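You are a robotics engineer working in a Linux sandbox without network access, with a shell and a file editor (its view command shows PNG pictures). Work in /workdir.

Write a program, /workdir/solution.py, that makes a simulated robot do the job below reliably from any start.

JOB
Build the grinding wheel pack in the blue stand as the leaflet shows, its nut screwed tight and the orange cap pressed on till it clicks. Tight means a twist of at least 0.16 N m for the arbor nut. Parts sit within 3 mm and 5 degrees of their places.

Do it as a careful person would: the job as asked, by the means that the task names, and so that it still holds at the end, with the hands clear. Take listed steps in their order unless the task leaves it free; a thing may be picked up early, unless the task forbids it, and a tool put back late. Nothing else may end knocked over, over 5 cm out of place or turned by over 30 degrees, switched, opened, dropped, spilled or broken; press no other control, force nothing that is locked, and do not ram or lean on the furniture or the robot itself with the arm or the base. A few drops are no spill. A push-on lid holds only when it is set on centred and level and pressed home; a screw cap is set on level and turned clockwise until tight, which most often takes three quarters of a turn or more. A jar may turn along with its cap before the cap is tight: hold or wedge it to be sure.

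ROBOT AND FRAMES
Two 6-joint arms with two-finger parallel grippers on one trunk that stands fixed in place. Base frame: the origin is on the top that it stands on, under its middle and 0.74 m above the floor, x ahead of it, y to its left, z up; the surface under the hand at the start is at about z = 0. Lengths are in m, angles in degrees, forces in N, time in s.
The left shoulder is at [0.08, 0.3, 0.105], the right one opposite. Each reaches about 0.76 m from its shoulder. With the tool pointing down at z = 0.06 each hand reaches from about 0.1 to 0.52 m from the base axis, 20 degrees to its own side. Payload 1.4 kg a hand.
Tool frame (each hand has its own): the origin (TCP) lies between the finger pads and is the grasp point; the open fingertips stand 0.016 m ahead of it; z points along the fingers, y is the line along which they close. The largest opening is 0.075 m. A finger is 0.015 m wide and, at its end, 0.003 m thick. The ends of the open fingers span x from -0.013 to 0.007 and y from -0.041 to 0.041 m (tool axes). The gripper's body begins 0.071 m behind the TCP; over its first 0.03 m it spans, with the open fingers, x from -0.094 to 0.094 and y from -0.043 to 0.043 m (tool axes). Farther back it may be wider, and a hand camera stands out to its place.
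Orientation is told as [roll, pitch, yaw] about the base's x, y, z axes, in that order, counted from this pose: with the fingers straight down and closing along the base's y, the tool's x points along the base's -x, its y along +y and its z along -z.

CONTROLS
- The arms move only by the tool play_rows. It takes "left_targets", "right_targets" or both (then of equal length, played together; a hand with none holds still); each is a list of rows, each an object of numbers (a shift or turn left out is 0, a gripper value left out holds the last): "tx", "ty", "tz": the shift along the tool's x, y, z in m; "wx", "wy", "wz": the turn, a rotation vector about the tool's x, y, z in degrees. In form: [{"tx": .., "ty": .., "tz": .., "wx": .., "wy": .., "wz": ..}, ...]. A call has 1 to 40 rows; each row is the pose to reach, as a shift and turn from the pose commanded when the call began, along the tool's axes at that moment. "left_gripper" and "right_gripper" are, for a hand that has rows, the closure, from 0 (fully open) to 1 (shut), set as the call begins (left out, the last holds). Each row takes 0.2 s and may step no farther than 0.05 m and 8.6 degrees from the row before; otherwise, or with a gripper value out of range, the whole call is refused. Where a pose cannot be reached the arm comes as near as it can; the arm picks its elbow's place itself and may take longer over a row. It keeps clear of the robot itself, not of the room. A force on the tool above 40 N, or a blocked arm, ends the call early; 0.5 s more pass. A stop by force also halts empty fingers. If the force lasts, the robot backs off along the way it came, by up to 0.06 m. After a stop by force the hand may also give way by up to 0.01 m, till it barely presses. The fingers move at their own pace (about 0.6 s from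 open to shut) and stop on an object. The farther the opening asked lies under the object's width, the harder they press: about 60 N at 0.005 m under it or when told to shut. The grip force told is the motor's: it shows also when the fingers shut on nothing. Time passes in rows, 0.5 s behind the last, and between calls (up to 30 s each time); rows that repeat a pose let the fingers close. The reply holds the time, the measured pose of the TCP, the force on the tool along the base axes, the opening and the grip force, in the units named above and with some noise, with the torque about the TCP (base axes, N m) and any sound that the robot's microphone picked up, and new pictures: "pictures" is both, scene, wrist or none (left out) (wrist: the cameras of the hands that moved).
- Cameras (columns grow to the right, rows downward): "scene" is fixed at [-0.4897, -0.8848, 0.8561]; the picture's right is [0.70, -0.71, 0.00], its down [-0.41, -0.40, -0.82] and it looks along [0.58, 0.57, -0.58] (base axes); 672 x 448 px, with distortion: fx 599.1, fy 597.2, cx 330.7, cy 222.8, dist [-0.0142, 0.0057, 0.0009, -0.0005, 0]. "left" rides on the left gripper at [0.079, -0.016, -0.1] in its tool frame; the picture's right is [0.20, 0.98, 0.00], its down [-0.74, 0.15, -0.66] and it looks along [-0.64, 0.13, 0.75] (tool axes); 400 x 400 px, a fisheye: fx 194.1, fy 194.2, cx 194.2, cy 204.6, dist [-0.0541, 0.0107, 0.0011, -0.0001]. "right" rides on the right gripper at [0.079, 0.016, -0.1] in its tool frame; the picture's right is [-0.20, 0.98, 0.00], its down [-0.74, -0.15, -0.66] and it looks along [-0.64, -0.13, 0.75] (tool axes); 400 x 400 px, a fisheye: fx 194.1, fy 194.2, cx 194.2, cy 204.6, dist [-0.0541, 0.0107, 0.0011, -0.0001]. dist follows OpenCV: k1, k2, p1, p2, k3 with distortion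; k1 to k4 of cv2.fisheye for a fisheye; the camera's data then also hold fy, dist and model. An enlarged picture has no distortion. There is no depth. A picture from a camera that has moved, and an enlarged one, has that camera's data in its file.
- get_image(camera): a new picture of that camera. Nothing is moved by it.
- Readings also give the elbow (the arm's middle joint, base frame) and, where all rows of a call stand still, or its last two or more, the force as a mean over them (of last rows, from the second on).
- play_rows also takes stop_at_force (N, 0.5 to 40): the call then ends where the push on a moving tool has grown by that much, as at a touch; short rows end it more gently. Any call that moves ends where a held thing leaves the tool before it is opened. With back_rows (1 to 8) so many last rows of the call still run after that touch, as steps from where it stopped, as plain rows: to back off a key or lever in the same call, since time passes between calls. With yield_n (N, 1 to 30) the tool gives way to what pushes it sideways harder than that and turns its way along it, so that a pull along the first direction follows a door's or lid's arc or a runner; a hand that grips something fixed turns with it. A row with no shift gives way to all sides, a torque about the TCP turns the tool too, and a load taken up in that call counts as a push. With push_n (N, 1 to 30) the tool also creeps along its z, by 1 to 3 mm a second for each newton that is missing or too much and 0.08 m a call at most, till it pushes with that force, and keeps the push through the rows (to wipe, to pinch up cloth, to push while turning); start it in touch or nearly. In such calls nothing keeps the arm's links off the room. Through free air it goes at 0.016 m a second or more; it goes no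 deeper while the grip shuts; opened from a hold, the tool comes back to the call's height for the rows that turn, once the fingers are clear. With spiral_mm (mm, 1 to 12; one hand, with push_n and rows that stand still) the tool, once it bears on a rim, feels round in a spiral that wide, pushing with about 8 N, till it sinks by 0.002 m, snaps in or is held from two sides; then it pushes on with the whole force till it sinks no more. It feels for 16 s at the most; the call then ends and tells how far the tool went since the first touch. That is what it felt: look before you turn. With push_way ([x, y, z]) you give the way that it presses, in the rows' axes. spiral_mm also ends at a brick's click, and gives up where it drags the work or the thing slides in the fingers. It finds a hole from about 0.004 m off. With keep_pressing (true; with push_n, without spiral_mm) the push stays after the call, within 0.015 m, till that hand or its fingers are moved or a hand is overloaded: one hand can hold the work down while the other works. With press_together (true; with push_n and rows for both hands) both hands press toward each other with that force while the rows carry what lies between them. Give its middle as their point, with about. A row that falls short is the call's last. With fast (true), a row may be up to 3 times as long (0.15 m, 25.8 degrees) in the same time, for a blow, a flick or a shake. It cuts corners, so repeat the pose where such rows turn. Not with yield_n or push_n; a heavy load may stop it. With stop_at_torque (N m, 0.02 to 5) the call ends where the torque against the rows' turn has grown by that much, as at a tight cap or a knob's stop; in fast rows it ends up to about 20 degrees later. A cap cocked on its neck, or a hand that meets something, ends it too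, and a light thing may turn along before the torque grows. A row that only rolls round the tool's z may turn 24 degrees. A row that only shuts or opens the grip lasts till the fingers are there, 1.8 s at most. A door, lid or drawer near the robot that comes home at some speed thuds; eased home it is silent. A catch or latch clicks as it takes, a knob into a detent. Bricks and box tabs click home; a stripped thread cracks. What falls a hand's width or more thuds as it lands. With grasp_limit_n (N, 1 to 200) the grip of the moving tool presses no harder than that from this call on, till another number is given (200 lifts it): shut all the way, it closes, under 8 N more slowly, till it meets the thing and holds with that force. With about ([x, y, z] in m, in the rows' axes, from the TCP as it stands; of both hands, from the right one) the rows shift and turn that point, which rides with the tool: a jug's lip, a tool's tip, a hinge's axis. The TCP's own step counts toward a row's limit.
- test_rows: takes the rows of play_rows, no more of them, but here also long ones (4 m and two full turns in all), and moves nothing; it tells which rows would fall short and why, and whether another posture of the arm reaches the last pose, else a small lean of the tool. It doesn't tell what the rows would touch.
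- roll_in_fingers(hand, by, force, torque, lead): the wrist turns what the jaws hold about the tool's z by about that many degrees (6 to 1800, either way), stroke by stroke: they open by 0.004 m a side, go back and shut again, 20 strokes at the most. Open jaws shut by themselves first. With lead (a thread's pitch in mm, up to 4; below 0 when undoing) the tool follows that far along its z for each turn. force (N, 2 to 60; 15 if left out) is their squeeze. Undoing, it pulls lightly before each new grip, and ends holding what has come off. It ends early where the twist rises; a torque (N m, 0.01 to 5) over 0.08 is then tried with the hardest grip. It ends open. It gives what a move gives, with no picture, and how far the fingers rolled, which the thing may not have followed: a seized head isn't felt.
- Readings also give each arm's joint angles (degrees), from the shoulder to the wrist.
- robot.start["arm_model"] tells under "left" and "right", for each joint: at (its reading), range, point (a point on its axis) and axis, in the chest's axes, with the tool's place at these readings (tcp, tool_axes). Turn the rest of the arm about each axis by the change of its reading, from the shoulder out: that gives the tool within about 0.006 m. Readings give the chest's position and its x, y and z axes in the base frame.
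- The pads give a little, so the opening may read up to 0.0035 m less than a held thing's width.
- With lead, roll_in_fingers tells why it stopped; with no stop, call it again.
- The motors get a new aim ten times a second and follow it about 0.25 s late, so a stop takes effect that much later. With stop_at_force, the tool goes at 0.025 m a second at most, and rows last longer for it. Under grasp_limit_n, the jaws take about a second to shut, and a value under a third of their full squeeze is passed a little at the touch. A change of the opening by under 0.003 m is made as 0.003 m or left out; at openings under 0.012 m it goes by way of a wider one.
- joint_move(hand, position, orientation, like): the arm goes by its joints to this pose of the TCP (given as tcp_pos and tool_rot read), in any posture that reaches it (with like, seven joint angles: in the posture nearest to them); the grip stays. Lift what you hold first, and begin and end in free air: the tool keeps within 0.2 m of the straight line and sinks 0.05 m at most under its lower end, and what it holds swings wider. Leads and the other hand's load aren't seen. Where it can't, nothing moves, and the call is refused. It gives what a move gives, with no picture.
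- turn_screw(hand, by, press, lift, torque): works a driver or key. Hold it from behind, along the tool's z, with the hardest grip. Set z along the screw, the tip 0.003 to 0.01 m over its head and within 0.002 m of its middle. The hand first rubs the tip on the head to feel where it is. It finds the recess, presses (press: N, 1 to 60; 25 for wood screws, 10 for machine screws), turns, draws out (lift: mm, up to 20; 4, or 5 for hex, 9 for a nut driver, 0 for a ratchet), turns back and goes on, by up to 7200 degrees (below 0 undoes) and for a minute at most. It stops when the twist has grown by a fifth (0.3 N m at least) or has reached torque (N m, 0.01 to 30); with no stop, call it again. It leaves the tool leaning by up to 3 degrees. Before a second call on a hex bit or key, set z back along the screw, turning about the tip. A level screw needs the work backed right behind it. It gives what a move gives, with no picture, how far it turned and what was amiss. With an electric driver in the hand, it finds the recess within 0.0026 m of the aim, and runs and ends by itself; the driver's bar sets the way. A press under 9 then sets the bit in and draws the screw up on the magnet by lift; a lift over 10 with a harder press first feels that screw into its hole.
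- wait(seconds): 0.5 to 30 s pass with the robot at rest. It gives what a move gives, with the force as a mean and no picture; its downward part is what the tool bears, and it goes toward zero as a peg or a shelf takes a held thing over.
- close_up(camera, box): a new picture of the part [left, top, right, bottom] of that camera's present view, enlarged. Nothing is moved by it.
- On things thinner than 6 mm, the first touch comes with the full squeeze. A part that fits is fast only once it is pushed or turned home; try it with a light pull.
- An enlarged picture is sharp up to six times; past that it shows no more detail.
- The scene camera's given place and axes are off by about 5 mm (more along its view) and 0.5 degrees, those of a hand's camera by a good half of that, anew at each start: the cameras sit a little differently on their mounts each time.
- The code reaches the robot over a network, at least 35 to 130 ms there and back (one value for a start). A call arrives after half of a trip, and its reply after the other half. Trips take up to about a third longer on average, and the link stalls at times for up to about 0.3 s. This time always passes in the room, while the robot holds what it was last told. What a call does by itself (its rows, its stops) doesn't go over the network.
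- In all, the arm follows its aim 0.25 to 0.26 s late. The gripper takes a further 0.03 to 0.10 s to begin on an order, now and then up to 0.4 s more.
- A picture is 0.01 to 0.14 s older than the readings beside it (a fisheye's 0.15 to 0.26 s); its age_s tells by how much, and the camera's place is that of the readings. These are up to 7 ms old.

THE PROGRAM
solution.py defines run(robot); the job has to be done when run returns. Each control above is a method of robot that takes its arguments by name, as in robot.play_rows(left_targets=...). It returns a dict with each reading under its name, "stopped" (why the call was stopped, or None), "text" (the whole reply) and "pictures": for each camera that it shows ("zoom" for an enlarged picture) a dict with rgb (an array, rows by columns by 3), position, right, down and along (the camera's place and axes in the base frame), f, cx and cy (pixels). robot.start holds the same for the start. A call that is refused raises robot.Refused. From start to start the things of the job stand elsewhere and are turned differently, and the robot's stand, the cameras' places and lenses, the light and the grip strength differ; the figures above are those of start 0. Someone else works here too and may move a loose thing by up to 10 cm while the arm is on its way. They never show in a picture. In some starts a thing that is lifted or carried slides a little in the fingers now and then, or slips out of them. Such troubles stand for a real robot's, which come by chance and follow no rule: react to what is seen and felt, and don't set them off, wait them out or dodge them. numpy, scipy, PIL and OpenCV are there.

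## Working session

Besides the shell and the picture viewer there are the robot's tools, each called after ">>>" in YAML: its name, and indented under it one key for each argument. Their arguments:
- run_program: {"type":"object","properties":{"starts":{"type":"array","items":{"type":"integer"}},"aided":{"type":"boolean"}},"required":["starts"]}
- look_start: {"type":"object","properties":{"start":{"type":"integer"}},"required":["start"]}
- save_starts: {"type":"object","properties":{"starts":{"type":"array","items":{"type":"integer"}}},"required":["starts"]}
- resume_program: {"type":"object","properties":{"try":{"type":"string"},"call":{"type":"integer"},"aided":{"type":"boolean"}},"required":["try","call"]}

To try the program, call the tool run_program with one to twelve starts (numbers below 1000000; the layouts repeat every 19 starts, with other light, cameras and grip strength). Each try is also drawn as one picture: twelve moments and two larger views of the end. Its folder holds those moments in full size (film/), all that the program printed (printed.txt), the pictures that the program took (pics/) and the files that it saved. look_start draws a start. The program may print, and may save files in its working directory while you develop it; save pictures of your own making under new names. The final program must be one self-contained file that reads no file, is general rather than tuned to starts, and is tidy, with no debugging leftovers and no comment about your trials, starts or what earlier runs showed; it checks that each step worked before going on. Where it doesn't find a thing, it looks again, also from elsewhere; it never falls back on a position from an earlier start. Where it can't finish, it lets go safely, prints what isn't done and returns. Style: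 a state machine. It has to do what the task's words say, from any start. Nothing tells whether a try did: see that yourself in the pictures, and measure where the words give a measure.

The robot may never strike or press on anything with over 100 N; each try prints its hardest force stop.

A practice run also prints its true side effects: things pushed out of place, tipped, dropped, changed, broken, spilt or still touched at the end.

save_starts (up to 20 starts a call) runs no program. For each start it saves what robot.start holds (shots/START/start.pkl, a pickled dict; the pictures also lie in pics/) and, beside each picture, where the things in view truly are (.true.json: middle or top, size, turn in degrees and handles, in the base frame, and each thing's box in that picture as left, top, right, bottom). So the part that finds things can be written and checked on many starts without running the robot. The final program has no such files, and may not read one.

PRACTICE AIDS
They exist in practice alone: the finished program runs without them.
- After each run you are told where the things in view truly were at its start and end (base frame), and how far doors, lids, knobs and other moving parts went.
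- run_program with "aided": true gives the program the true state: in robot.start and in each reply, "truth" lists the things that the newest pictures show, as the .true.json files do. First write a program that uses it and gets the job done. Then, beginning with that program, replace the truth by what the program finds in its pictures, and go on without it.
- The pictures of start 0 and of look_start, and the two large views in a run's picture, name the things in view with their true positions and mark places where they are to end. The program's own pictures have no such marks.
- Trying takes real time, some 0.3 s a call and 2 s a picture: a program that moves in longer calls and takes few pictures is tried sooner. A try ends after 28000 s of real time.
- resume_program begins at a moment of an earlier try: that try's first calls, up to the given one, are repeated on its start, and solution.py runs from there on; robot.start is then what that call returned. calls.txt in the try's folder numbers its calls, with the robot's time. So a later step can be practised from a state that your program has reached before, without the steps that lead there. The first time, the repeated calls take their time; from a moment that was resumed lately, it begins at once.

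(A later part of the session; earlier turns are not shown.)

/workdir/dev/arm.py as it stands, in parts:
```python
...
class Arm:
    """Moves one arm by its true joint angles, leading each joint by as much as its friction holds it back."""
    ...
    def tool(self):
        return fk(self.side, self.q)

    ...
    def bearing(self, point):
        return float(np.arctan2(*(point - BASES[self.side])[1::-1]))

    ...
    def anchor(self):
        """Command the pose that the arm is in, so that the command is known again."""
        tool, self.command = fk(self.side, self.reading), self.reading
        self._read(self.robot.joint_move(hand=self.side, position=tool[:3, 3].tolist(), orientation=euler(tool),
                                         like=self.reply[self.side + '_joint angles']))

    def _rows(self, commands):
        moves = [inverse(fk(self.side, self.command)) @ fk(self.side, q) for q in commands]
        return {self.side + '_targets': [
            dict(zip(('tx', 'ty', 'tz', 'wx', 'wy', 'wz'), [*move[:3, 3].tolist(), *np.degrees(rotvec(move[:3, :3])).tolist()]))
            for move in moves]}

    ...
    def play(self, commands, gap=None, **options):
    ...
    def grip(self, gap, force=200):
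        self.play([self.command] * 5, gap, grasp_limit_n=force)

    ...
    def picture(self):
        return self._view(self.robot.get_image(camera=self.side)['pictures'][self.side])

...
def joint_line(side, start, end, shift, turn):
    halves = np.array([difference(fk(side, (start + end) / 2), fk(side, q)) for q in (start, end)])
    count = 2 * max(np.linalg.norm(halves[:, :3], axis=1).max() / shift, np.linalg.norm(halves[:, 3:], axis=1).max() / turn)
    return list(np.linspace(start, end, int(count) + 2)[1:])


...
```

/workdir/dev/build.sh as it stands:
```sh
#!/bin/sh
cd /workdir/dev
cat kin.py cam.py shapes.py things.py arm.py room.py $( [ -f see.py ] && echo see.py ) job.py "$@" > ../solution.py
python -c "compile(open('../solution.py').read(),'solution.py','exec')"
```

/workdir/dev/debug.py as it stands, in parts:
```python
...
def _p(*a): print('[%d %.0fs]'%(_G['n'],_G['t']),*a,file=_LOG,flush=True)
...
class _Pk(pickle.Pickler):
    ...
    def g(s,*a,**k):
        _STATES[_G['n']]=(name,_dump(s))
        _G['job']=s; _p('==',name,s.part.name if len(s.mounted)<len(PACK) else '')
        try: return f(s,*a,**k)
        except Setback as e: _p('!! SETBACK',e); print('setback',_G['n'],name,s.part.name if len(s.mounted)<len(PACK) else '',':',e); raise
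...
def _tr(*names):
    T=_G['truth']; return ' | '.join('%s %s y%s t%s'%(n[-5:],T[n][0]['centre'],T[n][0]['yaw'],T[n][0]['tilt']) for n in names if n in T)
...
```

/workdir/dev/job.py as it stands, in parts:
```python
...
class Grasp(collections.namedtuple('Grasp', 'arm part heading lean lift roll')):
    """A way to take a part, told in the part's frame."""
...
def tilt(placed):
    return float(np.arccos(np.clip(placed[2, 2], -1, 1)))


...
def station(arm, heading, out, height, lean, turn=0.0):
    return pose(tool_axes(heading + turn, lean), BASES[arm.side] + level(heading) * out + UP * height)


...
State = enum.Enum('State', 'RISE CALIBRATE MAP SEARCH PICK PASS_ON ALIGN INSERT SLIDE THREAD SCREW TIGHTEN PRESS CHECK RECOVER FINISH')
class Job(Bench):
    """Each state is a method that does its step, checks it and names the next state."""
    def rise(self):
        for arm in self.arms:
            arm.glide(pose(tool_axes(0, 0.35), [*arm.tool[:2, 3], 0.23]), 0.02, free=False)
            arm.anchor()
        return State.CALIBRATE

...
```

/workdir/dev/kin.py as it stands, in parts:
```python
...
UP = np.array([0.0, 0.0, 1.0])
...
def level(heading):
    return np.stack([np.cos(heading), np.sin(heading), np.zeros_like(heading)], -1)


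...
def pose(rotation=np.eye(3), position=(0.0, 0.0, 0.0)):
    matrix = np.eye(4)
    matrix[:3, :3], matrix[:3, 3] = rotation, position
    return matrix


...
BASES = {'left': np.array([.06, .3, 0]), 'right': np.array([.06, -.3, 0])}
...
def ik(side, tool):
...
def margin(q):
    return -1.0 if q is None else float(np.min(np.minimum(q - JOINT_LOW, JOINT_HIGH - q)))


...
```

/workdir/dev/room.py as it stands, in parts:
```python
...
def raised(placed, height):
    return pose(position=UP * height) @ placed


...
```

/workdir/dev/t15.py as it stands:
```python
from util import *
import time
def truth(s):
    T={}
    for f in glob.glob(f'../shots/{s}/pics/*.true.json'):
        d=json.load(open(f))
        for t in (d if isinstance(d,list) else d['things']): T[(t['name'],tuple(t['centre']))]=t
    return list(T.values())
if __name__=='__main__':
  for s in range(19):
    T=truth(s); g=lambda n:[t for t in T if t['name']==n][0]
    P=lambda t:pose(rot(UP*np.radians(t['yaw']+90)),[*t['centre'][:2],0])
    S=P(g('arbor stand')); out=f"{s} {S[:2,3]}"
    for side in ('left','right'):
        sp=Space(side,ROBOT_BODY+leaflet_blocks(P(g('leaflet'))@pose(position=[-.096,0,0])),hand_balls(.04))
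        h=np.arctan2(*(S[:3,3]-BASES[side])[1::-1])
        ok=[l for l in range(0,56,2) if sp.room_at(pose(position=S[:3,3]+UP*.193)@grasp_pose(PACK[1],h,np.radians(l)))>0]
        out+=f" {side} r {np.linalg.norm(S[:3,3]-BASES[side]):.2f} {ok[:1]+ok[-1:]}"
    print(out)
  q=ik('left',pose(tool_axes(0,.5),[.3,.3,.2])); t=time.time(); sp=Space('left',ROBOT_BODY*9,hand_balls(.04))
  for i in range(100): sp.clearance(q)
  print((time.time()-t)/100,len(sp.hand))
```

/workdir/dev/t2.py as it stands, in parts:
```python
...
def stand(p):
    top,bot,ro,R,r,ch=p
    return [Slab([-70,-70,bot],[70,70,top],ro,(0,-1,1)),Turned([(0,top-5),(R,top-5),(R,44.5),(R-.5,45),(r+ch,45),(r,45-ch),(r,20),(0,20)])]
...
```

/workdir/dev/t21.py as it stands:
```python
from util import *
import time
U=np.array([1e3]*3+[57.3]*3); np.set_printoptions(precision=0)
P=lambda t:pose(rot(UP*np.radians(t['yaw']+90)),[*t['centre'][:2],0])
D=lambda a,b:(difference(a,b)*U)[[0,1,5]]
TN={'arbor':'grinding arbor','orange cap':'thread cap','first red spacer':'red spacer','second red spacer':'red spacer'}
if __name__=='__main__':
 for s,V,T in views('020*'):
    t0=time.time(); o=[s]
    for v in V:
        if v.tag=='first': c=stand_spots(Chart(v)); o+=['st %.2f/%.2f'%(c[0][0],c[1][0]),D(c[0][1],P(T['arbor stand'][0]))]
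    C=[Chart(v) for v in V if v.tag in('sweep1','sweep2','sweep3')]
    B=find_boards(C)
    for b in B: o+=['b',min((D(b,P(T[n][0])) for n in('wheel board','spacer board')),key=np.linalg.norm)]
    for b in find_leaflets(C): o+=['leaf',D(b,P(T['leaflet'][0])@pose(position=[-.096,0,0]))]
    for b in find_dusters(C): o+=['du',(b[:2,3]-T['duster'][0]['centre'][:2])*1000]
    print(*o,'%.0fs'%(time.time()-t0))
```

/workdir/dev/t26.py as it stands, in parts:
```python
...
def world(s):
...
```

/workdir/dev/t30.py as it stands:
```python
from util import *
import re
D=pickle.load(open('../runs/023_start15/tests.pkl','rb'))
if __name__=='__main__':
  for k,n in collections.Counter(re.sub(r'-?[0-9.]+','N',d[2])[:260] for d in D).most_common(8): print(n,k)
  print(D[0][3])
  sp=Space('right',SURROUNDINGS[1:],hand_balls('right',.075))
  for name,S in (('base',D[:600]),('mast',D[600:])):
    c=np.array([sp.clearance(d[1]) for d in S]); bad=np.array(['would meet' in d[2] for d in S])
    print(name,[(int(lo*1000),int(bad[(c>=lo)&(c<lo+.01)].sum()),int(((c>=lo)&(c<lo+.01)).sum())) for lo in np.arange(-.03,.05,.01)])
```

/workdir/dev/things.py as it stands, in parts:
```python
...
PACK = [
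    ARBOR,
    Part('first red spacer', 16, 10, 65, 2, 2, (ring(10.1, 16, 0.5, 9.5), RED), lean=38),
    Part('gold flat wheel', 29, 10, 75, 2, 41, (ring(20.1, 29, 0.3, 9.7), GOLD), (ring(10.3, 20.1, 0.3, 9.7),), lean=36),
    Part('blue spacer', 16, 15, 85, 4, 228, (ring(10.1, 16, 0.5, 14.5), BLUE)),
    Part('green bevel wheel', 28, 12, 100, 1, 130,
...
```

```bash
cd /workdir; grep -n "== " runs/024_start16/log.txt | head -20; awk '/== pick arbor/,/== pick gold/' runs/024_start16/log.txt | cut -c1-230 | head -70
```

```text
1:[0 0s] == rise arbor
4:[4 7s] == calibrate arbor
36:[37 70s] == map arbor
71:[55 102s] == search arbor
173:[103 178s] == pick arbor
193:[117 200s] == align arbor
199:[121 206s] == insert arbor
204:[125 214s] == check arbor
208:[128 217s] == pick first red spacer
231:[143 236s] == align first red spacer
237:[147 243s] == slide first red spacer
242:[151 254s] == check first red spacer
246:[154 257s] == pick gold flat wheel
264:[166 273s] == align gold flat wheel
270:[170 280s] == slide gold flat wheel
275:[174 291s] == check gold flat wheel
279:[177 294s] == pick blue spacer
298:[190 314s] == align blue spacer
305:[194 321s] == recover blue spacer
307:[195 323s] == align blue spacer
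[103 178s] == pick arbor
[103 178s]   grasp right turn 0 lean 30 lift 0.0 0.0
[104 180s]     grip (0.05,) gap 49.9 0.2
[106 186s]     move r 21 miss [-2.3  0.3 -1.1 -0.2  0.3  0.4] lead [-0.5  1.3 -1.8 -1.   1.   0.9] F [-4.7  3.8 -5.7] T [0.1, 0.05, 0.07] z 205.4
[107 186s]   fit#77 arbor m 0.62 at [ 361.1 -494.2    8. ] tilt 1.7 moved [ 1.2 -4.2 -0.2 -1.1 -0.8  0. ] | vs truth [-2.8  2.9 -1.1] tilt 0
[107 186s]     colour arbor 0.99
[107 186s]   note arbor [ 361.1 -494.2    8. ]
[107 186s]   grasp right turn 0 lean 30 lift 0.0 0.0
[109 188s]     move r 1 miss [-0.8  0.7 -1.   0.2  0.2  0.1] lead [ 0.4 -1.3  0.8 -1.3  1.2  0.7] F [ 4.5 -3.5  4.1] T [0.12, 0.1, 0.16] z 205.1
[110 191s]     move r 11 miss [-1.1  0.5  0.   0.2  0.1 -0.1] lead [-0.5  0.9  0.9 -1.5  1.2 -0.5] F [0.2 0.3 2.9] T [0.14, 0.03, 0.02] z 124.2
[111 191s]   fit#78 arbor m 0.52 at [ 361.  -492.8    9. ] tilt 1.6 moved [-0.2  1.4  1.   0.1 -0.2  0. ] | vs truth [-3.2  4.1 -0. ] tilt 0
[111 191s]     colour arbor 0.98
[111 191s]   note arbor [ 361.  -492.8    9. ]
[112 192s]     move r 1 miss [ 0.5 -0.6 -1.4 -0.   0.  -0. ] lead [-0.1 -0.6  0.8 -1.2 -0.6 -0.3] F [ 4.  -3.   2.5] T [0.04, 0.1, -0.07] z 119.8
[113 194s]     move r 1 miss [-0.7  0.8 -1.2  0.1  0.3  0. ] lead [ 0.2 -1.4 -0.4  0.9 -0.8  0. ] F [ 2.7 -1.5 -0.3] T [-0.07, -0.02, -0.04] z 120.0
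[114 195s]     move r 1 miss [-0.9  0.1 -0.8  0.1  0.3 -0. ] lead [-0.4 -1.5 -1.2 -1.2 -1.  -0.1] F [ 1.   0.4 -2.1] T [0.0, 0.07, -0.02] z 120.4
[115 197s]     grip (0.0,) gap 19.2 60.0
[116 200s]     move r 6 miss [ 0.1 -0.6 -5.5  0.1  0.2  0.1] lead [ 0.5 -0.1 -2.4  2.   1.2  0.8] F [-2.5  1.1 -9.6] T [-0.02, -0.13, 0.07] z 160.6
[117 200s]   fit#79 arbor m 0.47 at [ 356.5 -490.3   48.2] tilt 2.2 moved [-4.2  2.8 -0.9  1.6  2.9 -0.7] | vs truth [-1.5  5.6 -0.9] tilt 0
[117 200s]     colour arbor 0.96
[117 200s] == align arbor
[118 204s]     move r 14 miss [ 0.3 -0.2 -0.   0.3  0.  -0.5] lead [ 0.5 -1.   0.8 -1.2  1.1 -0.9] F [ 4.5  1.1 -0.3] T [0.02, 0.16, -0.03] z 175.3
[119 206s]     move r 1 miss [-0.   0.6  1.9  0.2 -0.  -0.2] lead [ 0.3 -1.   1.3 -1.5  0.9 -1.1] F [ 4.  -0.2 -0.9] T [0.01, 0.16, -0.01] z 171.2
[120 206s]   fit#80 arbor m 0.50 at [ 278.6 -163.7   58.7] tilt 1.4 moved [ 0.4 -0.7 -0.2 -1.4 -0.7  0. ] | vs truth [-7.4  5.9 -0.3] tilt 2
[120 206s]     colour arbor 0.87
[121 206s]   fit#81 stand m 0.84 at [ 278.7 -164.1   -0.1] tilt 0.2 moved [ 0.6 -0.1 -0.1 -0.2 -0.1 -0. ] 
[121 206s] == insert arbor
[122 208s]     move r 2 miss [ 0.5  0.2 -1.3 -0.4 -0.3 -0.1] lead [-0.9 -1.   1.  -1.1 -1.7 -1.2] F [ 3.   3.8 -0.1] T [-0.11, 0.06, -0.14] z 161.1
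[123 211s]     move r 12 miss [ 0.1  0.3  0.4 -0.1 -0.1  0. ] lead [-0.8 -1.   1.1 -1.3 -1.5 -1.1] F [ 3.2  3.1 -0.1] T [-0.1, 0.06, -0.09] z 137.7
[124 212s]     move r 1 miss [-0.2 -0.5  1.8  0.2 -0.1 -0. ] lead [-0.5  0.   2.4  1.2 -1.  -1.1] F [1.4 2.7 4.7] T [-0.24, 0.22, -0.17] z 137.1
[125 214s]     grip (0.05,) gap 50.2 0.0
[125 214s] == check arbor
[126 217s]     move r 8 miss [ 0.4  0.7 -0.7  0.3 -0.3  0.1] lead [ 0.4  1.1 -1.9  1.7  1.3  0.6] F [-1.8 -2.7 -6.4] T [0.1, -0.05, 0.08] z 222.6
[127 217s]   fit#82 stand m 0.81 at [ 278.4 -163.4   -0.3] tilt 0.1 moved [ 0.2  0.5 -0.3 -0.1  0.   0.1] 
[128 217s]   fit#83 arbor m 0.26 at [ 279.2 -164.6   21.8] tilt 2.2 moved [ 0.8 -1.2 -2.9  2.3 -0.1 -0.3] | vs truth [  6.   18.5 -11.3] tilt 19
[128 217s] == pick first red spacer
[128 217s]   grasp right turn 40 lean 30 lift 0.0 0.0
[129 219s]     grip (np.float64(0.046),) gap 46.1 0.2
[130 219s]    TEXT test_rows ["right hand would fall short: row 19, 20, 21, 22, 23, 24, 26, 28 (row 19: the arm would meet the robot's body; short by 0.007 m and 1.0 degrees; another posture of the arm reaches the last pose)"]
[130 219s]   grasp right turn 50 lean 30 lift 0.0 0.0
[132 225s]     move r 19 miss [-1.  -0.2  0.3 -0.2  0.1  0.2] lead [-0.4 -0.9  1.2  1.  -1.4 -0.3] F [ 2.9 -2.8  1.4] T [-0.05, 0.08, -0.07] z 54.2
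[133 225s]   fit#84 first red spacer m 0.89 at [ 218.  -431.1    4.2] tilt 17.7 moved [ 2.4  0.1 -1.5  2.4  1.3  0.8] | vs truth [-3.5  3.9 -0.1] tilt 18
[133 225s]     colour first red spacer 0.98
[133 225s]   note first red spacer [ 218.  -431.1    4.2]
[133 225s]   grasp right turn 40 lean 30 lift 0.0 0.0
[134 225s]    TEXT test_rows ["right hand would fall short: row 5, 6, 8, 10, 12 (row 5: the arm would meet the robot's body; short by 0.018 m and 0.0 degrees; another posture of the arm reaches the last pose)"]
[134 225s]   grasp right turn 50 lean 30 lift 0.0 0.0
[136 227s]     move r 1 miss [ 0.7 -2.4  1.4 -0.5 -0.2 -0.1] lead [ 0.4  0.9 -1.5 -0.8  1.2  0.5] F [-2.5  2.5 -2.3] T [0.12, -0.06, 0.07] z 54.3
[137 229s]     move r 4 miss [-0.8  1.9 -1.7  0.2 -0.   0.1] lead [ 0.5  1.   0.7 -1.1  1.3  0.9] F [-2.1 -0.1  3.2] T [0.11, -0.06, 0.08] z 23.6
[138 229s]   fit#85 first red spacer m 0.74 at [ 218.6 -430.7    5.1] tilt 18.0 moved [ 0.6  0.4  0.9 -0.1 -0.3 -0.1] | vs truth [-2.9  4.3  0.8] tilt 18
[138 229s]     colour first red spacer 0.95
[138 229s]   note first red spacer [ 218.6 -430.7    5.1]
[139 231s]     move r 1 miss [-0.6  0.8 -1.2  0.2  0.3  0.2] lead [ 0.5  0.7  0.9 -1.3  1.2  1.1] F [-2.4 -0.2  3.5] T [0.1, -0.07, 0.05] z 21.1
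[140 232s]     move r 1 miss [-0.6 -0.2 -0.1 -0.   0.2 -0. ] lead [ 0.2 -0.9  0.9 -1.4 -0.2  1.2] F [-0.9 -4.   0.3] T [-0.01, 0.06, 0.05] z 22.1
[141 234s]     grip (0.0,) gap 30.7 59.8
[142 236s]     move r 4 miss [ 0.5 -0.8  1.3 -0.  -0.1 -0.1] lead [-0.5 -0.9 -1.3  1.2 -1.3 -0.9] F [ 2.2 -0.6 -3.7] T [-0.09, 0.08, -0.02] z 47.3
[143 236s]   fit#86 first red spacer m 0.83 at [ 211.3 -431.8   30.8] tilt 18.6 moved [-1.  -0.6  0.4 -0.7 -0.2 -0.2] | vs truth [-4.3  4.3 -0.5] tilt 18
[143 236s]     colour first red spacer 0.96
[143 236s] == align first red spacer
[144 242s]     move r 18 miss [ 1.7  0.4  0.2  0.2 -0.1  0.1] lead [ 0.8  0.9 -1.5  1.5  1.6  1. ] F [-2.1 -2.8 -5.7] T [0.08, -0.06, 0.11] z 218.0
[145 243s]     move r 1 miss [-0.8  0.   0.5 -0.2 -0.3 -0.1] lead [ 0.2 -0.9  0.8 -1.1  0.9  0.6] F [4.5 0.6 4.7] T [-0.02, 0.14, 0.14] z 212.3
[146 243s]   fit#87 first red spacer m 0.79 at [ 277.1 -164.1  193.7] tilt 0.3 moved [-0.3 -0.1  0.1 -0.1  0.1 -0. ] | vs truth [-8.9  3.9  0.7] tilt 0
[146 243s]     colour first red spacer 0.98
[147 243s]   fit#88 stand m 0.49 at [ 277.9 -164.2   -0.3] tilt 0.3 moved [-0.2 -0.2 -0.3  0.2  0.2  0.1] 
[147 243s] == slide first red spacer
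[148 245s]     move r 2 miss [-0.7  0.5  0.6 -0.1  0.   0.1] lead [-0.8 -1.   1.1 -1.3 -1.5 -0.8] F [2.5 3.  4.2] T [-0.11, 0.09, -0.13] z 203.9
[149 248s]     move r 7 miss [-0.1  0.4 -0.2  0.   0.   0.1] lead [-0.7 -1.   0.9 -1.1 -1.4 -0.7] F [3.2 3.5 3.9] T [-0.11, 0.09, -0.12] z 183.0
[150 253s]     move r 19 miss [20.7  9.6 33.1  4.3 -7.9 -0. ] lead [-0.2  2.3  3.3  2.7 -1.  -0.2] F [-1.1 -0.3 13.8] T [-0.31, 0.51, -0.04] z 141.8
[151 254s]     grip (np.float64(0.046),) gap 45.8 0.5
[151 254s] == check first red spacer
```

```bash
cd /workdir; cat fits.py; python fits.py 024_start16 78-83; ls runs/024_start16 | head; sed -n '120,130p' runs/024_start16/calls.txt | cut -c1-250
```

```text
import sys,pickle,cv2,numpy as np,glob
d=sorted(glob.glob(f'/workdir/runs/{sys.argv[1]}'))[-1]; I,F=pickle.load(open(d+'/fits.pkl','rb'))
idx=[]
for a in sys.argv[2:]:
    if '-' in a: x,y=a.split('-'); idx+=range(int(x),min(int(y)+1,len(I)))
    else: idx.append(int(a))
n=len(idx); cols=min(n,4) if n<=12 else 6 if n<=30 else 8; s=400 if n<=12 else 300 if n<=30 else 230
W=np.zeros((s*((n+cols-1)//cols),s*cols,3),'uint8')
for k,i in enumerate(idx): W[k//cols*s:k//cols*s+s,k%cols*s:k%cols*s+s]=cv2.resize(cv2.imdecode(I[i],1),(s,s),interpolation=cv2.INTER_AREA)
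cv2.imwrite('/tmp/a.png',W); print(d,len(I))
/workdir/runs/024_start16 118
calls.txt
film
film.png
fits.pkl
log.txt
pics
printed.txt
solution.py
states.pkl
120 205.8 s close_up
121 205.9 s close_up
122 207.6 s play_rows
123 211.2 s play_rows
124 212.5 s play_rows
125 214.3 s play_rows
126 217.1 s play_rows
127 217.2 s close_up
128 217.3 s close_up
129 219.2 s play_rows
130 219.7 s test_rows
```

View /tmp/a.png

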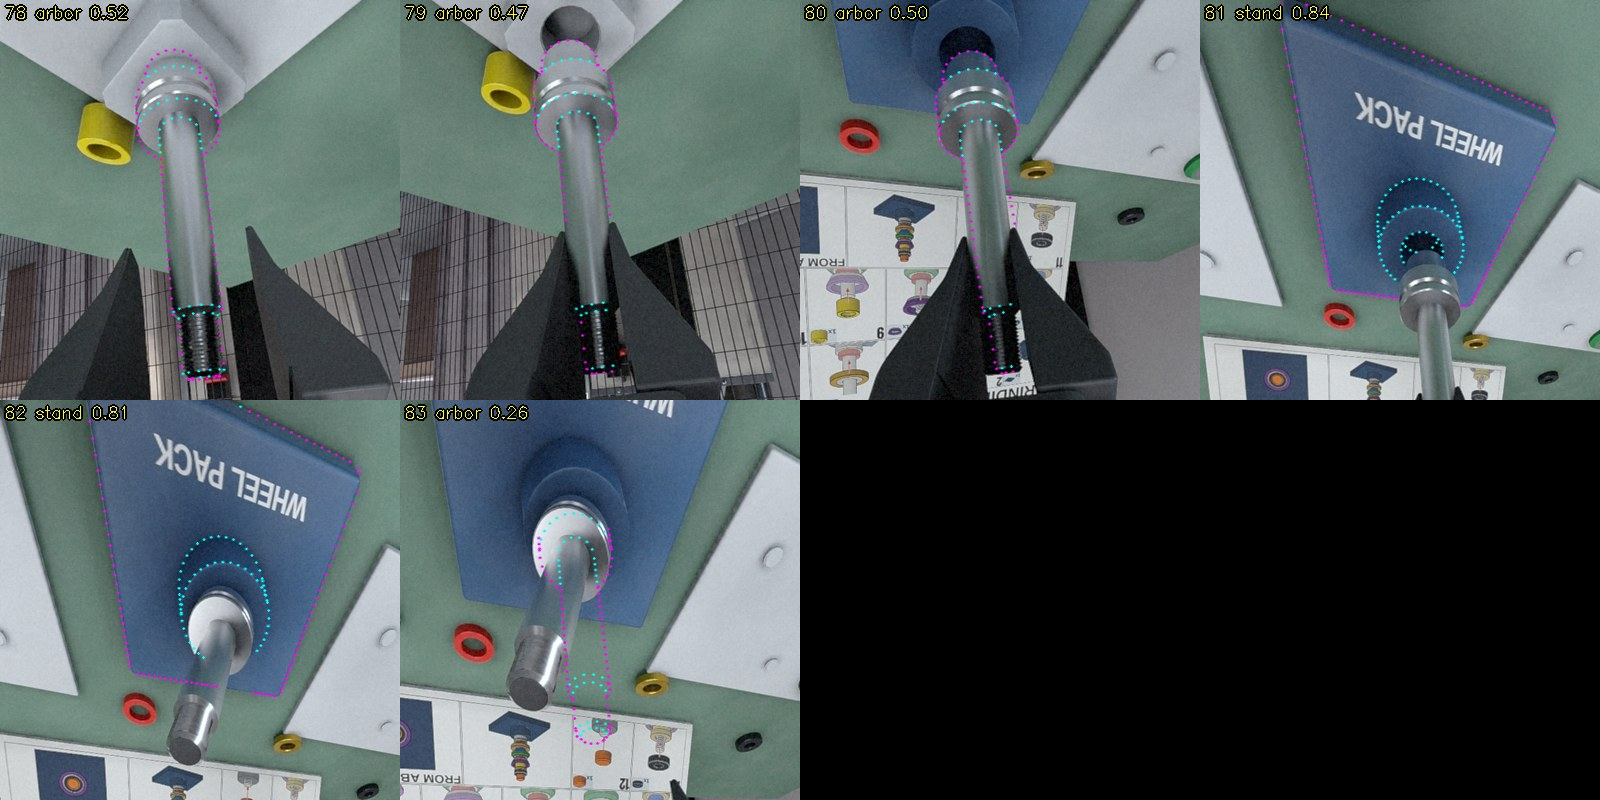

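```bash
cd /workdir/dev; cat mkres.py; cat edit.py; cat t26.py; cat util.py | head -50
```

```text
import sys,pickle,glob
d=sorted(glob.glob(f'/workdir/runs/{sys.argv[1]}'))[-1]; S=pickle.load(open(d+'/states.pkl','rb')); n=int(sys.argv[2]); name,txt=S[n]
open('res.py','w').write(f"""
def _run(robot):
    _G['n']={n}
    job=_undump({txt!r},robot); state=State[{name.upper()!r}]
    if hasattr(job,'work'): return job.work(state)
    while state is not State.FINISH: state=getattr(job,state.name.lower())()
""")
print(d,n,name)
def sub(f,old,new,n=1):
    s=open(f).read(); assert s.count(old)>=1,(f,old[:60]); assert n!=1 or s.count(old)==1,('many',f,old[:60]); open(f,'w').write(s.replace(old,new))
def between(f,a,b,new):
    s=open(f).read(); i=s.index(a); j=s.index(b,i) if b else len(s); open(f,'w').write(s[:i]+new+s[j:])
from t15 import *
exec(compile(open('job.py').read(),'job.py','exec'))
from t21 import TN,P
class R: pass
def world(s):
    r=R(); r.start=pickle.load(open(f'../shots/{s}/start.pkl','rb')); J=Job(r); T=collections.defaultdict(list)
    for t in truth(s)+(truth(19) if s==0 else []):
        if all(t['centre']!=u['centre'] for u in T[t['name']]): T[t['name']].append(t)
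    for _,V,TT in views(f'020_start{s}'): T=collections.defaultdict(list,TT)
    J.stand=P(T['arbor stand'][0]); J.boards=[(P(T[n][0]),[]) for n in('wheel board','spacer board')]; J.leaflets=[P(T['leaflet'][0])@pose(position=[-.096,0,0])]
    for part in PACK:
        ts=T[TN.get(part.name,part.name)]
        if len(ts)<1+('second' in part.name): continue
        t=ts['second' in part.name]; c=np.array(t['centre']); best=None
        sp=Space('left',[b for bd in J.boards for b in board_blocks(*bd)]+stand_blocks(J.stand,[])+SURROUNDINGS[:1],None)
        rim=np.column_stack([level(np.arange(36)*np.pi/18)*part.radius,np.zeros(36)]); rim=np.concatenate([rim,rim*.8,rim*.65])
        for a in np.arange(36)*np.pi/18 if t['tilt']>1 else [0.]:
            Rm=rot(level(a)*np.radians(t['tilt'])); pl=pose(Rm,c-Rm[:,2]*part.height/2); d=sum(min(0,sp.distance(b[None])) for b in move_balls(pl,rim))
            if best is None or d>best[0]: best=(d,pl)
        J.note(part,best[1])
    return J
if __name__=='__main__':
  for s in map(int,sys.argv[1:]) if sys.argv[1:] else range(19):
    J=world(s); o=[]; t0=time.time()
    for part in PACK:
        if part in J.lying:
            pl=J.lying[part]; tl=np.degrees(np.arccos(pl[2,2]))
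            try:
                g=next(J.grasps(part,J.resting(part,pl),J.arms)); sp=J.space(g.arm,open_gap(part),alone=True); sp.route(ik(g.arm.side,station(g.arm,0.,.23,.25,.5)),ik(g.arm.side,g.approach(pl))); turn=np.degrees(g.heading-g.arm.bearing(pl[:3,3]))
                mounts=round(np.degrees(g.lean)) in J.leans(g.arm,part)
                if not mounts or g.roll or g.lift or abs(turn)>45 or abs(np.degrees(g.lean)-part.lean)>12: o.append('%s(%.2f,%.2f t%.0f): %s T%.0f L%.0f +%.0f%s'%(part.name.split()[-2:][0][:4],*pl[:2,3],tl,g.arm.side[0],turn,np.degrees(g.lean),g.lift*1000,(' roll%s'%g.roll if g.roll else '')+('' if mounts else ' PASS')))
            except (Setback,StopIteration): o.append('%s(%.2f,%.2f t%.0f): FAIL'%(part.name,*pl[:2,3],tl))
            del J.lying[part]
        J.mounted.append(part)
    print(s,'; '.join(o),'%.0fs'%(time.time()-t0))
import sys, pickle, json, glob, os
_d=os.path.dirname(os.path.abspath(__file__))
for f in ('kin.py','cam.py','shapes.py','things.py','arm.py','room.py','see.py','kinx.py'): exec(compile(open(_d+'/'+f).read(),f,'exec'))
np.set_printoptions(precision=2, suppress=True, linewidth=200)
from PIL import Image
def load(f):
    p=json.load(open(f.replace('.png','.json'))); p['rgb']=np.asarray(Image.open(f).convert('RGB')); return View(p)
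def draw(view,bodies,placed,k=2,gamma=.7,img=None,normals=False):
    if img is None: img=cv2.resize((255*(view.rgb/255)**gamma).astype('uint8'),None,fx=k,fy=k,interpolation=cv2.INTER_CUBIC)
    _,at,n,_,o=contour(view,bodies,placed)
    for a,nn,oo in zip(at,n,o):
        p=((a+.5)*k-.5)
        cv2.circle(img,tuple(int(v*16) for v in p),12,(255,0,255) if oo else (0,255,255),-1,cv2.LINE_AA,4)
        if normals and oo: cv2.line(img,tuple(int(v) for v in p),tuple(int(v) for v in p+8*nn),(255,255,0))
    return img
def sheet(ims,cols,out='/tmp/a.png'):
    h=max(i.shape[0] for i in ims); w=max(i.shape[1] for i in ims); rows=(len(ims)+cols-1)//cols
    W=np.zeros((h*rows,w*cols,3),'uint8')
    for i,im in enumerate(ims): W[i//cols*h:i//cols*h+im.shape[0],i%cols*w:i%cols*w+im.shape[1]]=im
    Image.fromarray(W).save(out)
def views(pat):
    for d in sorted(glob.glob(_d+'/../runs/'+pat)):
        V,T=pickle.load(open(d+'/views.pkl','rb')); out=[]
        for e in V:
            v=View.__new__(View); v.__dict__.update(e['d']); v.rgb=cv2.imdecode(e['png'],1); v.tone=cv2.GaussianBlur(v.rgb.astype(np.float32),(0,0),.9)
            v.covers=[(fingers(e['gap'],1.0)+PALM,inverse(e['mount']))] if e['side']!='scene' else []; v.tag=e['tag']; v.side=e['side']; out.append(v)
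        yield d.split('start')[-1],out,T
```

```bash
cd /workdir/dev; cat > x5.py <<'E'
_f2=Arm.follow
def _fol2(s,path,gap=None,**k):
    _f2(s,path,gap,**k); s.picture(); _p('   TRUTH',_tr('grinding arbor','arbor stand'),'tool',s.tool[:3,3]*1000)
Arm.follow=_fol2
_g2=Arm.grip
def _gr2(s,*a,**k):
    _g2(s,*a,**k); s.picture(); _p('   TRUTH',_tr('grinding arbor'))
Arm.grip=_gr2
Job.pick=lambda s: State.FINISH
E
python mkres.py 024_start16 121; cd ..; ./build.sh debug.py x5.py res.py 2>/dev/null || dev/build.sh debug.py x5.py res.py; ls build.sh dev/build.sh
```

```text
/workdir/runs/024_start16 121 insert
dev/build.shls: cannot access 'build.sh': No such file or directory
```

>>> resume_program:
  try: "024_start16"
  call: 121
  aided: true

```text
start 16: the program ran to its end; ended at 222 s after 14 calls; force stops 0; side effects: none; picture: runs/025_start16/film.png
truly, at the start (base frame, m): arbor stand middle [0.287, -0.168, 0.023], turned -86.0 degrees; grinding arbor middle [0.363, -0.495, 0.087], turned -90.0 degrees; red spacer middle [0.22, -0.435, 0.009], turned 99.0 degrees; gold flat wheel middle [0.235, 0.162, 0.013], turned 116.0 degrees; blue spacer middle [0.282, -0.381, 0.016], turned -164.0 degrees; green bevel wheel middle [0.362, 0.155, 0.014], turned -90.0 degrees; red spacer middle [0.412, -0.227, 0.005], turned -50.0 degrees; purple cup wheel middle [0.135, 0.014, 0.009], turned 132.0 degrees; yellow spacer middle [0.359, -0.552, 0.015], turned -96.0 degrees; brass washer middle [0.421, -0.047, 0.009], turned -91.0 degrees; arbor nut middle [0.506, 0.169, 0.006], turned 139.0 degrees; thread cap middle [0.191, -0.286, 0.008], turned -36.0 degrees; duster middle [0.286, 0.342, 0.023], its own corners [[0.331, 0.38, 0.001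], [0.387, 0.284, 0.002], [0.283, 0.356, 0.058], [0.262, 0.445, 0.001]], 23% lying open; spacer board middle [0.32, -0.41, 0.015], turned -90.0 degrees; leaflet middle [0.575, -0.164, 0.133], turned -91.0 degrees; wheel board middle [0.32, 0.07, 0.007], turned -90.0 degrees
truly, at the end (base frame, m): arbor stand middle [0.287, -0.167, 0.023], turned -86.0 degrees; grinding arbor middle [0.288, -0.168, 0.103], turned -27.0 degrees; red spacer middle [0.22, -0.435, 0.009], turned 99.0 degrees; gold flat wheel middle [0.235, 0.162, 0.013], turned 116.0 degrees; blue spacer middle [0.282, -0.381, 0.016], turned -164.0 degrees; green bevel wheel middle [0.362, 0.155, 0.014], turned -90.0 degrees; red spacer middle [0.412, -0.227, 0.005], turned -50.0 degrees; purple cup wheel middle [0.135, 0.014, 0.009], turned 132.0 degrees; yellow spacer middle [0.359, -0.552, 0.015], turned -96.0 degrees; brass washer middle [0.421, -0.047, 0.009], turned -91.0 degrees; arbor nut middle [0.506, 0.169, 0.006], turned 139.0 degrees; thread cap middle [0.191, -0.286, 0.008], turned -36.0 degrees; duster middle [0.286, 0.342, 0.023], its own corners [[0.331, 0.38, 0.001], [0.387, 0.284, 0.002], [0.283, 0.356, 0.058], [0.262, 0.445, 0.001]], 23% lying open; spacer board middle [0.32, -0.41, 0.015], turned -90.0 degrees; wheel board middle [0.32, 0.07, 0.007], turned -90.0 degrees
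Not done: first red spacer, gold flat wheel, blue spacer, green bevel wheel, second red spacer, purple cup wheel, yellow spacer, brass washer, arbor nut, orange cap
calls 135 cpu 0
```

```bash
cd /workdir; cut -c1-220 runs/025_start16/log.txt
```

```text
[121 0s] == insert arbor
[122 208s]     move r 2 miss [ 0.7  0.1 -1.2 -0.4 -0.2 -0.1] lead [-0.8 -1.1  1.1 -1.2 -1.6 -1.2] F [2.2 3.2 0.2] T [-0.11, 0.11, -0.14] z 161.1
[123 208s]    TRUTH arbor [0.287, -0.17, 0.127] y-25.0 t2 | stand [0.287, -0.168, 0.023] y-86.0 t0 tool [ 275.1 -169.1  161.1]
[124 211s]     move r 12 miss [ 0.5  0.5  0.4 -0.1 -0.  -0.1] lead [-0.8 -1.2  1.3 -1.4 -1.5 -1.2] F [ 3.8  3.3 -1. ] T [-0.12, 0.07, -0.12] z 137.7
[125 211s]    TRUTH arbor [0.286, -0.17, 0.104] y-25.0 t2 | stand [0.287, -0.168, 0.023] y-86.0 t0 tool [ 275.  -168.8  137.7]
[126 213s]     move r 1 miss [-0.7 -0.2  1.7  0.2 -0.2  0.1] lead [-0.6  0.2  2.3  1.3 -0.9 -1.1] F [1.1 3.4 5.1] T [-0.19, 0.2, -0.1] z 137.1
[127 213s]    TRUTH arbor [0.286, -0.17, 0.104] y-25.0 t3 | stand [0.287, -0.168, 0.023] y-86.0 t0 tool [ 273.8 -169.5  137.1]
[128 214s]     grip (0.05,) gap 50.2 0.0
[129 214s]    TRUTH arbor [0.288, -0.168, 0.103] y-27.0 t0
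[129 214s] == check arbor
[130 217s]     move r 8 miss [ 0.5  0.3 -0.3  0.2 -0.3  0.1] lead [ 0.4  1.1 -1.8  1.6  1.2  0.7] F [-2.6 -2.4 -5.6] T [0.09, -0.05, 0.09] z 223.0
[131 217s]    TRUTH arbor [0.288, -0.168, 0.103] y-27.0 t0 | stand [0.287, -0.167, 0.023] y-86.0 t0 tool [ 274.9 -168.8  223. ]
[132 217s]   fit#0 stand m 0.88 at [ 278.5 -163.8   -0.4] tilt 0.1 moved [ 0.4  0.2 -0.4 -0.1  0.   0.1] 
[133 217s]   fit#1 arbor m 0.65 at [ 278.8 -164.2   25.2] tilt 0.1 moved [ 0.3 -0.4  0.5  0.1  0.  -0.1] | vs truth [-9.1  3.9  0.2] tilt 0
[134 222s]     move r 17 miss [-0.3 -0.9  0.3  0.   0.1  0.1] lead [-0.4  0.8 -1.4  1.3  1.3  1. ] F [-0.8  2.  -4.4] T [-0.03, -0.07, 0.13] z 250.3
[135 222s]    TRUTH arbor [0.288, -0.168, 0.103] y-27.0 t0 | stand [0.287, -0.167, 0.023] y-86.0 t0 tool [ 202.7 -481.1  250.3]
```

```bash
cd /workdir; cat > dev/peek.py <<'E'
def run(robot):
    o=robot.get_image(camera='right')
    for t in o['truth']:
        if 'arbor' in t['name']: print(t['name'],t['centre'],t['tilt'])
E
cp dev/peek.py solution.py
```

```text
(no output)
```

>>> resume_program:
  try: "024_start16"
  call: 124
  aided: true

```text
start 16: the program ran to its end; ended at 213 s after 1 calls; force stops 0; side effects: arbor is still touched; picture: runs/026_start16/film.png
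truly, at the start (base frame, m): arbor stand middle [0.287, -0.168, 0.023], turned -86.0 degrees; grinding arbor middle [0.363, -0.495, 0.087], turned -90.0 degrees; red spacer middle [0.22, -0.435, 0.009], turned 99.0 degrees; gold flat wheel middle [0.235, 0.162, 0.013], turned 116.0 degrees; blue spacer middle [0.282, -0.381, 0.016], turned -164.0 degrees; green bevel wheel middle [0.362, 0.155, 0.014], turned -90.0 degrees; red spacer middle [0.412, -0.227, 0.005], turned -50.0 degrees; purple cup wheel middle [0.135, 0.014, 0.009], turned 132.0 degrees; yellow spacer middle [0.359, -0.552, 0.015], turned -96.0 degrees; brass washer middle [0.421, -0.047, 0.009], turned -91.0 degrees; arbor nut middle [0.506, 0.169, 0.006], turned 139.0 degrees; thread cap middle [0.191, -0.286, 0.008], turned -36.0 degrees; duster middle [0.286, 0.342, 0.023], its own corners [[0.331, 0.38, 0.001], [0.387, 0.284, 0.002], [0.283, 0.356, 0.058], [0.262, 0.445, 0.001]], 23% lying open; spacer board middle [0.32, -0.41, 0.015], turned -90.0 degrees; leaflet middle [0.575, -0.164, 0.133], turned -91.0 degrees; wheel board middle [0.32, 0.07, 0.007], turned -90.0 degrees
truly, at the end (base frame, m): arbor stand middle [0.287, -0.168, 0.023], turned -86.0 degrees; grinding arbor middle [0.286, -0.17, 0.104], turned -25.0 degrees; red spacer middle [0.22, -0.435, 0.009], turned 99.0 degrees; gold flat wheel middle [0.235, 0.162, 0.013], turned 116.0 degrees; blue spacer middle [0.282, -0.381, 0.016], turned -164.0 degrees; green bevel wheel middle [0.362, 0.155, 0.014], turned -90.0 degrees; red spacer middle [0.412, -0.227, 0.005], turned -50.0 degrees; purple cup wheel middle [0.135, 0.014, 0.009], turned 132.0 degrees; yellow spacer middle [0.359, -0.552, 0.015], turned -96.0 degrees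; brass washer middle [0.421, -0.047, 0.009], turned -91.0 degrees; arbor nut middle [0.506, 0.169, 0.006], turned 139.0 degrees; thread cap middle [0.191, -0.286, 0.008], turned -36.0 degrees; duster middle [0.286, 0.342, 0.023], its own corners [[0.331, 0.38, 0.001], [0.387, 0.284, 0.002], [0.283, 0.356, 0.058], [0.262, 0.445, 0.001]], 23% lying open; wheel board middle [0.32, 0.07, 0.007], turned -90.0 degrees; spacer board middle [0.32, -0.41, 0.015], turned -90.0 degrees; leaflet middle [0.575, -0.164, 0.133], turned -91.0 degrees
arbor stand [0.287, -0.168, 0.023] 0
grinding arbor [0.286, -0.17, 0.104] 3
arbor nut [0.506, 0.169, 0.006] 0
```

```bash
cd /workdir; cat > solution.py <<'E'
def run(robot):
    print(robot.start['text'])
    for k in range(3):
        o=robot.get_image(camera='right')
        for t in o['truth']:
            if 'grinding arbor' in t['name']: print(t['name'],t['centre'],t['tilt'])
        robot.wait(seconds=0.5)
E
```

```text
(no output)
```

>>> resume_program:
  try: "024_start16"
  call: 125
  aided: true

```text
start 16: the program ran to its end; ended at 218 s after 6 calls; force stops 0; side effects: none; picture: runs/027_start16/film.png
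truly, at the start (base frame, m): arbor stand middle [0.287, -0.168, 0.023], turned -86.0 degrees; grinding arbor middle [0.363, -0.495, 0.087], turned -90.0 degrees; red spacer middle [0.22, -0.435, 0.009], turned 99.0 degrees; gold flat wheel middle [0.235, 0.162, 0.013], turned 116.0 degrees; blue spacer middle [0.282, -0.381, 0.016], turned -164.0 degrees; green bevel wheel middle [0.362, 0.155, 0.014], turned -90.0 degrees; red spacer middle [0.412, -0.227, 0.005], turned -50.0 degrees; purple cup wheel middle [0.135, 0.014, 0.009], turned 132.0 degrees; yellow spacer middle [0.359, -0.552, 0.015], turned -96.0 degrees; brass washer middle [0.421, -0.047, 0.009], turned -91.0 degrees; arbor nut middle [0.506, 0.169, 0.006], turned 139.0 degrees; thread cap middle [0.191, -0.286, 0.008], turned -36.0 degrees; duster middle [0.286, 0.342, 0.023], its own corners [[0.331, 0.38, 0.001], [0.387, 0.284, 0.002], [0.283, 0.356, 0.058], [0.262, 0.445, 0.001]], 23% lying open; spacer board middle [0.32, -0.41, 0.015], turned -90.0 degrees; leaflet middle [0.575, -0.164, 0.133], turned -91.0 degrees; wheel board middle [0.32, 0.07, 0.007], turned -90.0 degrees
truly, at the end (base frame, m): arbor stand middle [0.287, -0.168, 0.023], turned -86.0 degrees; grinding arbor middle [0.273, -0.186, 0.111], turned -32.0 degrees; red spacer middle [0.22, -0.435, 0.009], turned 99.0 degrees; gold flat wheel middle [0.235, 0.162, 0.013], turned 116.0 degrees; blue spacer middle [0.282, -0.381, 0.016], turned -164.0 degrees; green bevel wheel middle [0.362, 0.155, 0.014], turned -90.0 degrees; red spacer middle [0.412, -0.227, 0.005], turned -50.0 degrees; purple cup wheel middle [0.135, 0.014, 0.009], turned 132.0 degrees; yellow spacer middle [0.359, -0.552, 0.015], turned -96.0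 degrees; brass washer middle [0.421, -0.047, 0.009], turned -91.0 degrees; arbor nut middle [0.506, 0.169, 0.006], turned 139.0 degrees; thread cap middle [0.191, -0.286, 0.008], turned -36.0 degrees; duster middle [0.286, 0.342, 0.023], its own corners [[0.331, 0.38, 0.001], [0.387, 0.284, 0.002], [0.283, 0.356, 0.058], [0.262, 0.445, 0.001]], 23% lying open; wheel board middle [0.32, 0.07, 0.007], turned -90.0 degrees; spacer board middle [0.32, -0.41, 0.015], turned -90.0 degrees; leaflet middle [0.575, -0.164, 0.133], turned -91.0 degrees
time_s: 214.3
left_tcp_pos: [0.3062, 0.3015, 0.265]
left_tool_rot: [0.9, -34.4, -0.2]
left_ft_force: [-0.5, -0.2, -1.4]
left_mean force: [0.29, -0.21, -1.09]
left_wrist_torque: [0.03, 0.12, -0.06]
left_finger_gap: 0.0749
left_gripper_force: 0.1
left_joint angles: [0.4, -19.2, 0.0, 90.9, 73.9, 91.0, 0.2]
left_elbow: [-0.0069, 0.2999, 0.3539]
right_tcp_pos: [0.285, -0.1713, 0.1401]
right_tool_rot: [0.5, -35.3, 32.8]
right_ft_force: [0.4, 2.6, 3.2]
right_mean force: [1.5, 2.74, 3.42]
right_wrist_torque: [-0.08, 0.07, -0.15]
right_finger_gap: 0.0502
right_gripper_force: 0.1
right_joint angles: [28.4, -25.8, 0.0, 125.2, 45.4, 86.9, -3.6]
right_elbow: [-0.024, -0.3451, 0.3431]
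right joints allow a turn about the tool's z of: [130.0, -120.0]
chest position: [-0.0, -0.0, 0.1049]
chest axes: [[1.0, 0.0, 0.0], [0.0, 1.0, 0.0], [0.0, 0.0, 1.0]]
grinding arbor [0.273, -0.186, 0.111] 19
grinding arbor [0.273, -0.186, 0.111] 19
grinding arbor [0.273, -0.186, 0.111] 19
```

```bash
cd /workdir/dev; cat > t40.py <<'E'
from t26 import *
for s in range(19):
    J=world(s); o=[]
    for part in PACK:
        if part in J.lying:
            pl=J.lying[part]; r=min(np.linalg.norm((pl[:3,3]-b)[:2]) for b in BASES.values())
            if r<.17 or r>.48: o.append('%s (%.3f,%.3f) r%.3f t%.0f'%(part.name,*pl[:2,3],r,np.degrees(tilt(pl))))
    print(s,'stand',J.stand[:2,3],o)
E
python t40.py; cat t33.py | head -60
```

```text
0 stand [ 0. -0.] ['yellow spacer (0.137,-0.247) r0.093 t0']
1 stand [0. 0.] ['purple cup wheel (0.182,0.302) r0.122 t0']
2 stand [0. 0.] ['brass washer (0.169,0.247) r0.121 t0']
3 stand [0. 0.] ['purple cup wheel (0.171,0.345) r0.120 t0']
4 stand [ 0. -0.] ['brass washer (0.567,0.101) r0.545 t0', 'orange cap (0.200,-0.334) r0.144 t0']
5 stand [0. 0.] ['second red spacer (0.515,-0.130) r0.486 t0']
6 stand [ 0. -0.] ['blue spacer (0.155,-0.285) r0.096 t17', 'brass washer (0.062,0.143) r0.157 t0', 'arbor nut (0.185,0.221) r0.148 t0']
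7 stand [0. 0.] ['first red spacer (0.183,-0.187) r0.167 t0', 'gold flat wheel (0.152,0.200) r0.136 t0', 'arbor nut (0.152,0.399) r0.135 t0', 'orange cap (0.070,-0.154) r0.146 t0']
8 stand [ 0. -0.] ['gold flat wheel (0.064,0.154) r0.146 t0', 'yellow spacer (0.204,-0.296) r0.144 t0', 'orange cap (0.143,-0.434) r0.158 t0']
9 stand [ 0. -0.] []
10 stand [ 0. -0.] []
11 stand [ 0. -0.] ['first red spacer (0.177,-0.373) r0.138 t0', 'arbor nut (0.563,0.131) r0.531 t0', 'orange cap (0.126,-0.240) r0.089 t0']
12 stand [0. 0.] ['gold flat wheel (0.114,0.152) r0.158 t0']
13 stand [ 0. -0.] ['brass washer (0.163,0.220) r0.130 t0']
14 stand [ 0. -0.] ['blue spacer (0.058,-0.464) r0.164 t0', 'purple cup wheel (0.120,0.162) r0.150 t0']
15 stand [0. 0.] ['orange cap (0.087,-0.138) r0.164 t0']
16 stand [ 0. -0.] ['orange cap (0.191,-0.286) r0.132 t0']
17 stand [0. 0.] ['gold flat wheel (0.112,0.155) r0.154 t0']
18 stand [0. 0.] ['blue spacer (0.571,-0.129) r0.539 t0', 'purple cup wheel (0.162,0.332) r0.107 t0']
from t30 import *
from scipy.optimize import minimize
np.set_printoptions(precision=0)
H=hand_balls('right',.075)
S=[d for d in D if 'every row' in d[2] or "robot's body" in d[2] and 'another' not in d[2]]
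bad=np.array(["robot's body" in d[2] for d in S])
F=[chain('right',d[1]) for d in S]
def links(f): return np.concatenate([move_balls(f[3],ball_row([.31,0,.36],[.34,0,.355],.04,2)),move_balls(f[2],ball_row([.06,0,.42],[.265,0,.429],.045,6)),move_balls(f[1],ball_row([.02,0,.25],[.02,0,.369],.05,3))])
W=np.array([move_balls(f[-1]@TOOL_AT_ZERO,H) for f in F]); A=np.array([links(f) for f in F]); WA=np.concatenate([W,A],1)
L1=np.array([apply(inverse(f[0]),w[:,:3]) for f,w in zip(F,W)]); L2=np.array([apply(inverse(f[1]),w[:,:3]) for f,w in zip(F,W)])
def box(L,R,c,h,rnd=False):
    l=np.abs(L-c)
    if rnd: l=np.stack([np.hypot(l[...,0],l[...,1]),0*l[...,0],l[...,2]],-1)
    b=l-h; return (np.linalg.norm(np.maximum(b,0),axis=2)+np.minimum(b.max(2),0)-R).min(1)
M=inverse(pose(rot([0,-.31,0]),UP*.08))
def parts(x):
    x=x/1000; R=W[...,3]; RA=WA[...,3]
    return np.array([box(L2,R,[.02,0,.25],[x[0],x[1],.13]),box(L1,R,[.02,0,.105],[x[2],x[3],x[4]]),box(W[...,:3],R,[.06,-.3,.03],[x[5],x[5],.04],1),
      box(WA[...,:3],RA,[0,0,0],[x[6],x[6],x[7]],1),box(apply(M,WA[...,:3]),RA,[0,0,.35],[x[8],x[8],.35],1),box(WA[...,:3],RA,[.06,.3,0],[x[9],x[9],.2],1)])*1000
def loss(x):
    c=parts(x).min(0); m=np.where(bad,c,-c); return np.minimum(np.maximum(m+1.5,0),10).sum()+1e-3*((x-x0)**2).sum()
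x0=np.array([38,38,42,42,40,45,40,90,22,50.])
r=minimize(loss,x0,method='Powell',options=dict(maxiter=6,xtol=.01)); print(r.x,loss(x0),r.fun)
c=parts(r.x)
for d,b,cc in zip(S,bad,c.T):
    if (b and cc.min()>2) or (not b and cc.min()<-3): print(b,d[0][:3,3]*1000,np.degrees(d[1]),cc,re.findall(r'short by (\S+)',d[2]))
```

```bash
cd /workdir/dev; cat > x6.py <<'E'
def _run(robot):
    J=Job(robot); J.rise(); L,R=J.arms; D=[]
    part=PACK[3]
    def test(arm,g,pl,tag):
        q=ik(arm.side,g.tool(pl))
        if margin(q)<.05: return
        qa=ik(arm.side,raised(g.tool(pl),0.0)@pose()); 
        mid=ik(arm.side,pose(position=0.07*level(arm.bearing(pl[:3,3]))*(1 if arm is R else -1)+UP*.03)@g.tool(pl))
        if margin(mid)<0.02: mid=(q+arm.command)/2
        path=joint_line(arm.side,arm.command,mid,.08,.3)+joint_line(arm.side,mid,q,.03,.3)
        try: t=robot.r.test_rows(**arm._rows(path))['text']
        except robot.Refused: return
        D.append((tag,arm.side,q,len(path),t,J.arms[arm is L].command))
    R.grip(.046); L.grip(.046)
    R.play(joint_line('right',R.command,ik('right',station(R,.3,.2,.2,0.)),.03,.1)); R.anchor()
    for r in (.08,.09,.105,.12,.14):
        pl=pose(position=BASES['right']+level(.3)*r)
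        for turn in (0,30,-30,60,-60,90,-90,110,-110):
            for lean in (-48,-36,-24,-12,0,12,24):
                for roll in ((0.,) if abs(turn)<40 else (0.,.24*np.sign(turn))):
                    test(R,Grasp(R,part,.3+np.radians(turn),np.radians(lean),0.,roll),pl,(r,.3,turn,lean,roll))
    for park in (-.9,-1.5):
      R.play(joint_line('right',R.command,ik('right',station(R,park,.23 if park>-1 else .3,.25,.5)),.03,.1)); R.anchor()
      for r in (.09,.12):
        for b in (-.3,.15,.6,1.0):
            pl=pose(position=BASES['right']+level(b)*r)
            for turn in (-60,-30,0,30):
                for lean in (30,42,54):
                    test(L,Grasp(L,part,L.bearing(pl[:3,3])+np.radians(turn),np.radians(lean),0.,0.),pl,(r,b,turn,lean,park))
    pickle.dump(D,open('tests.pkl','wb'))
E
./build.sh debug.py x6.py
```

```text
(no output)
```

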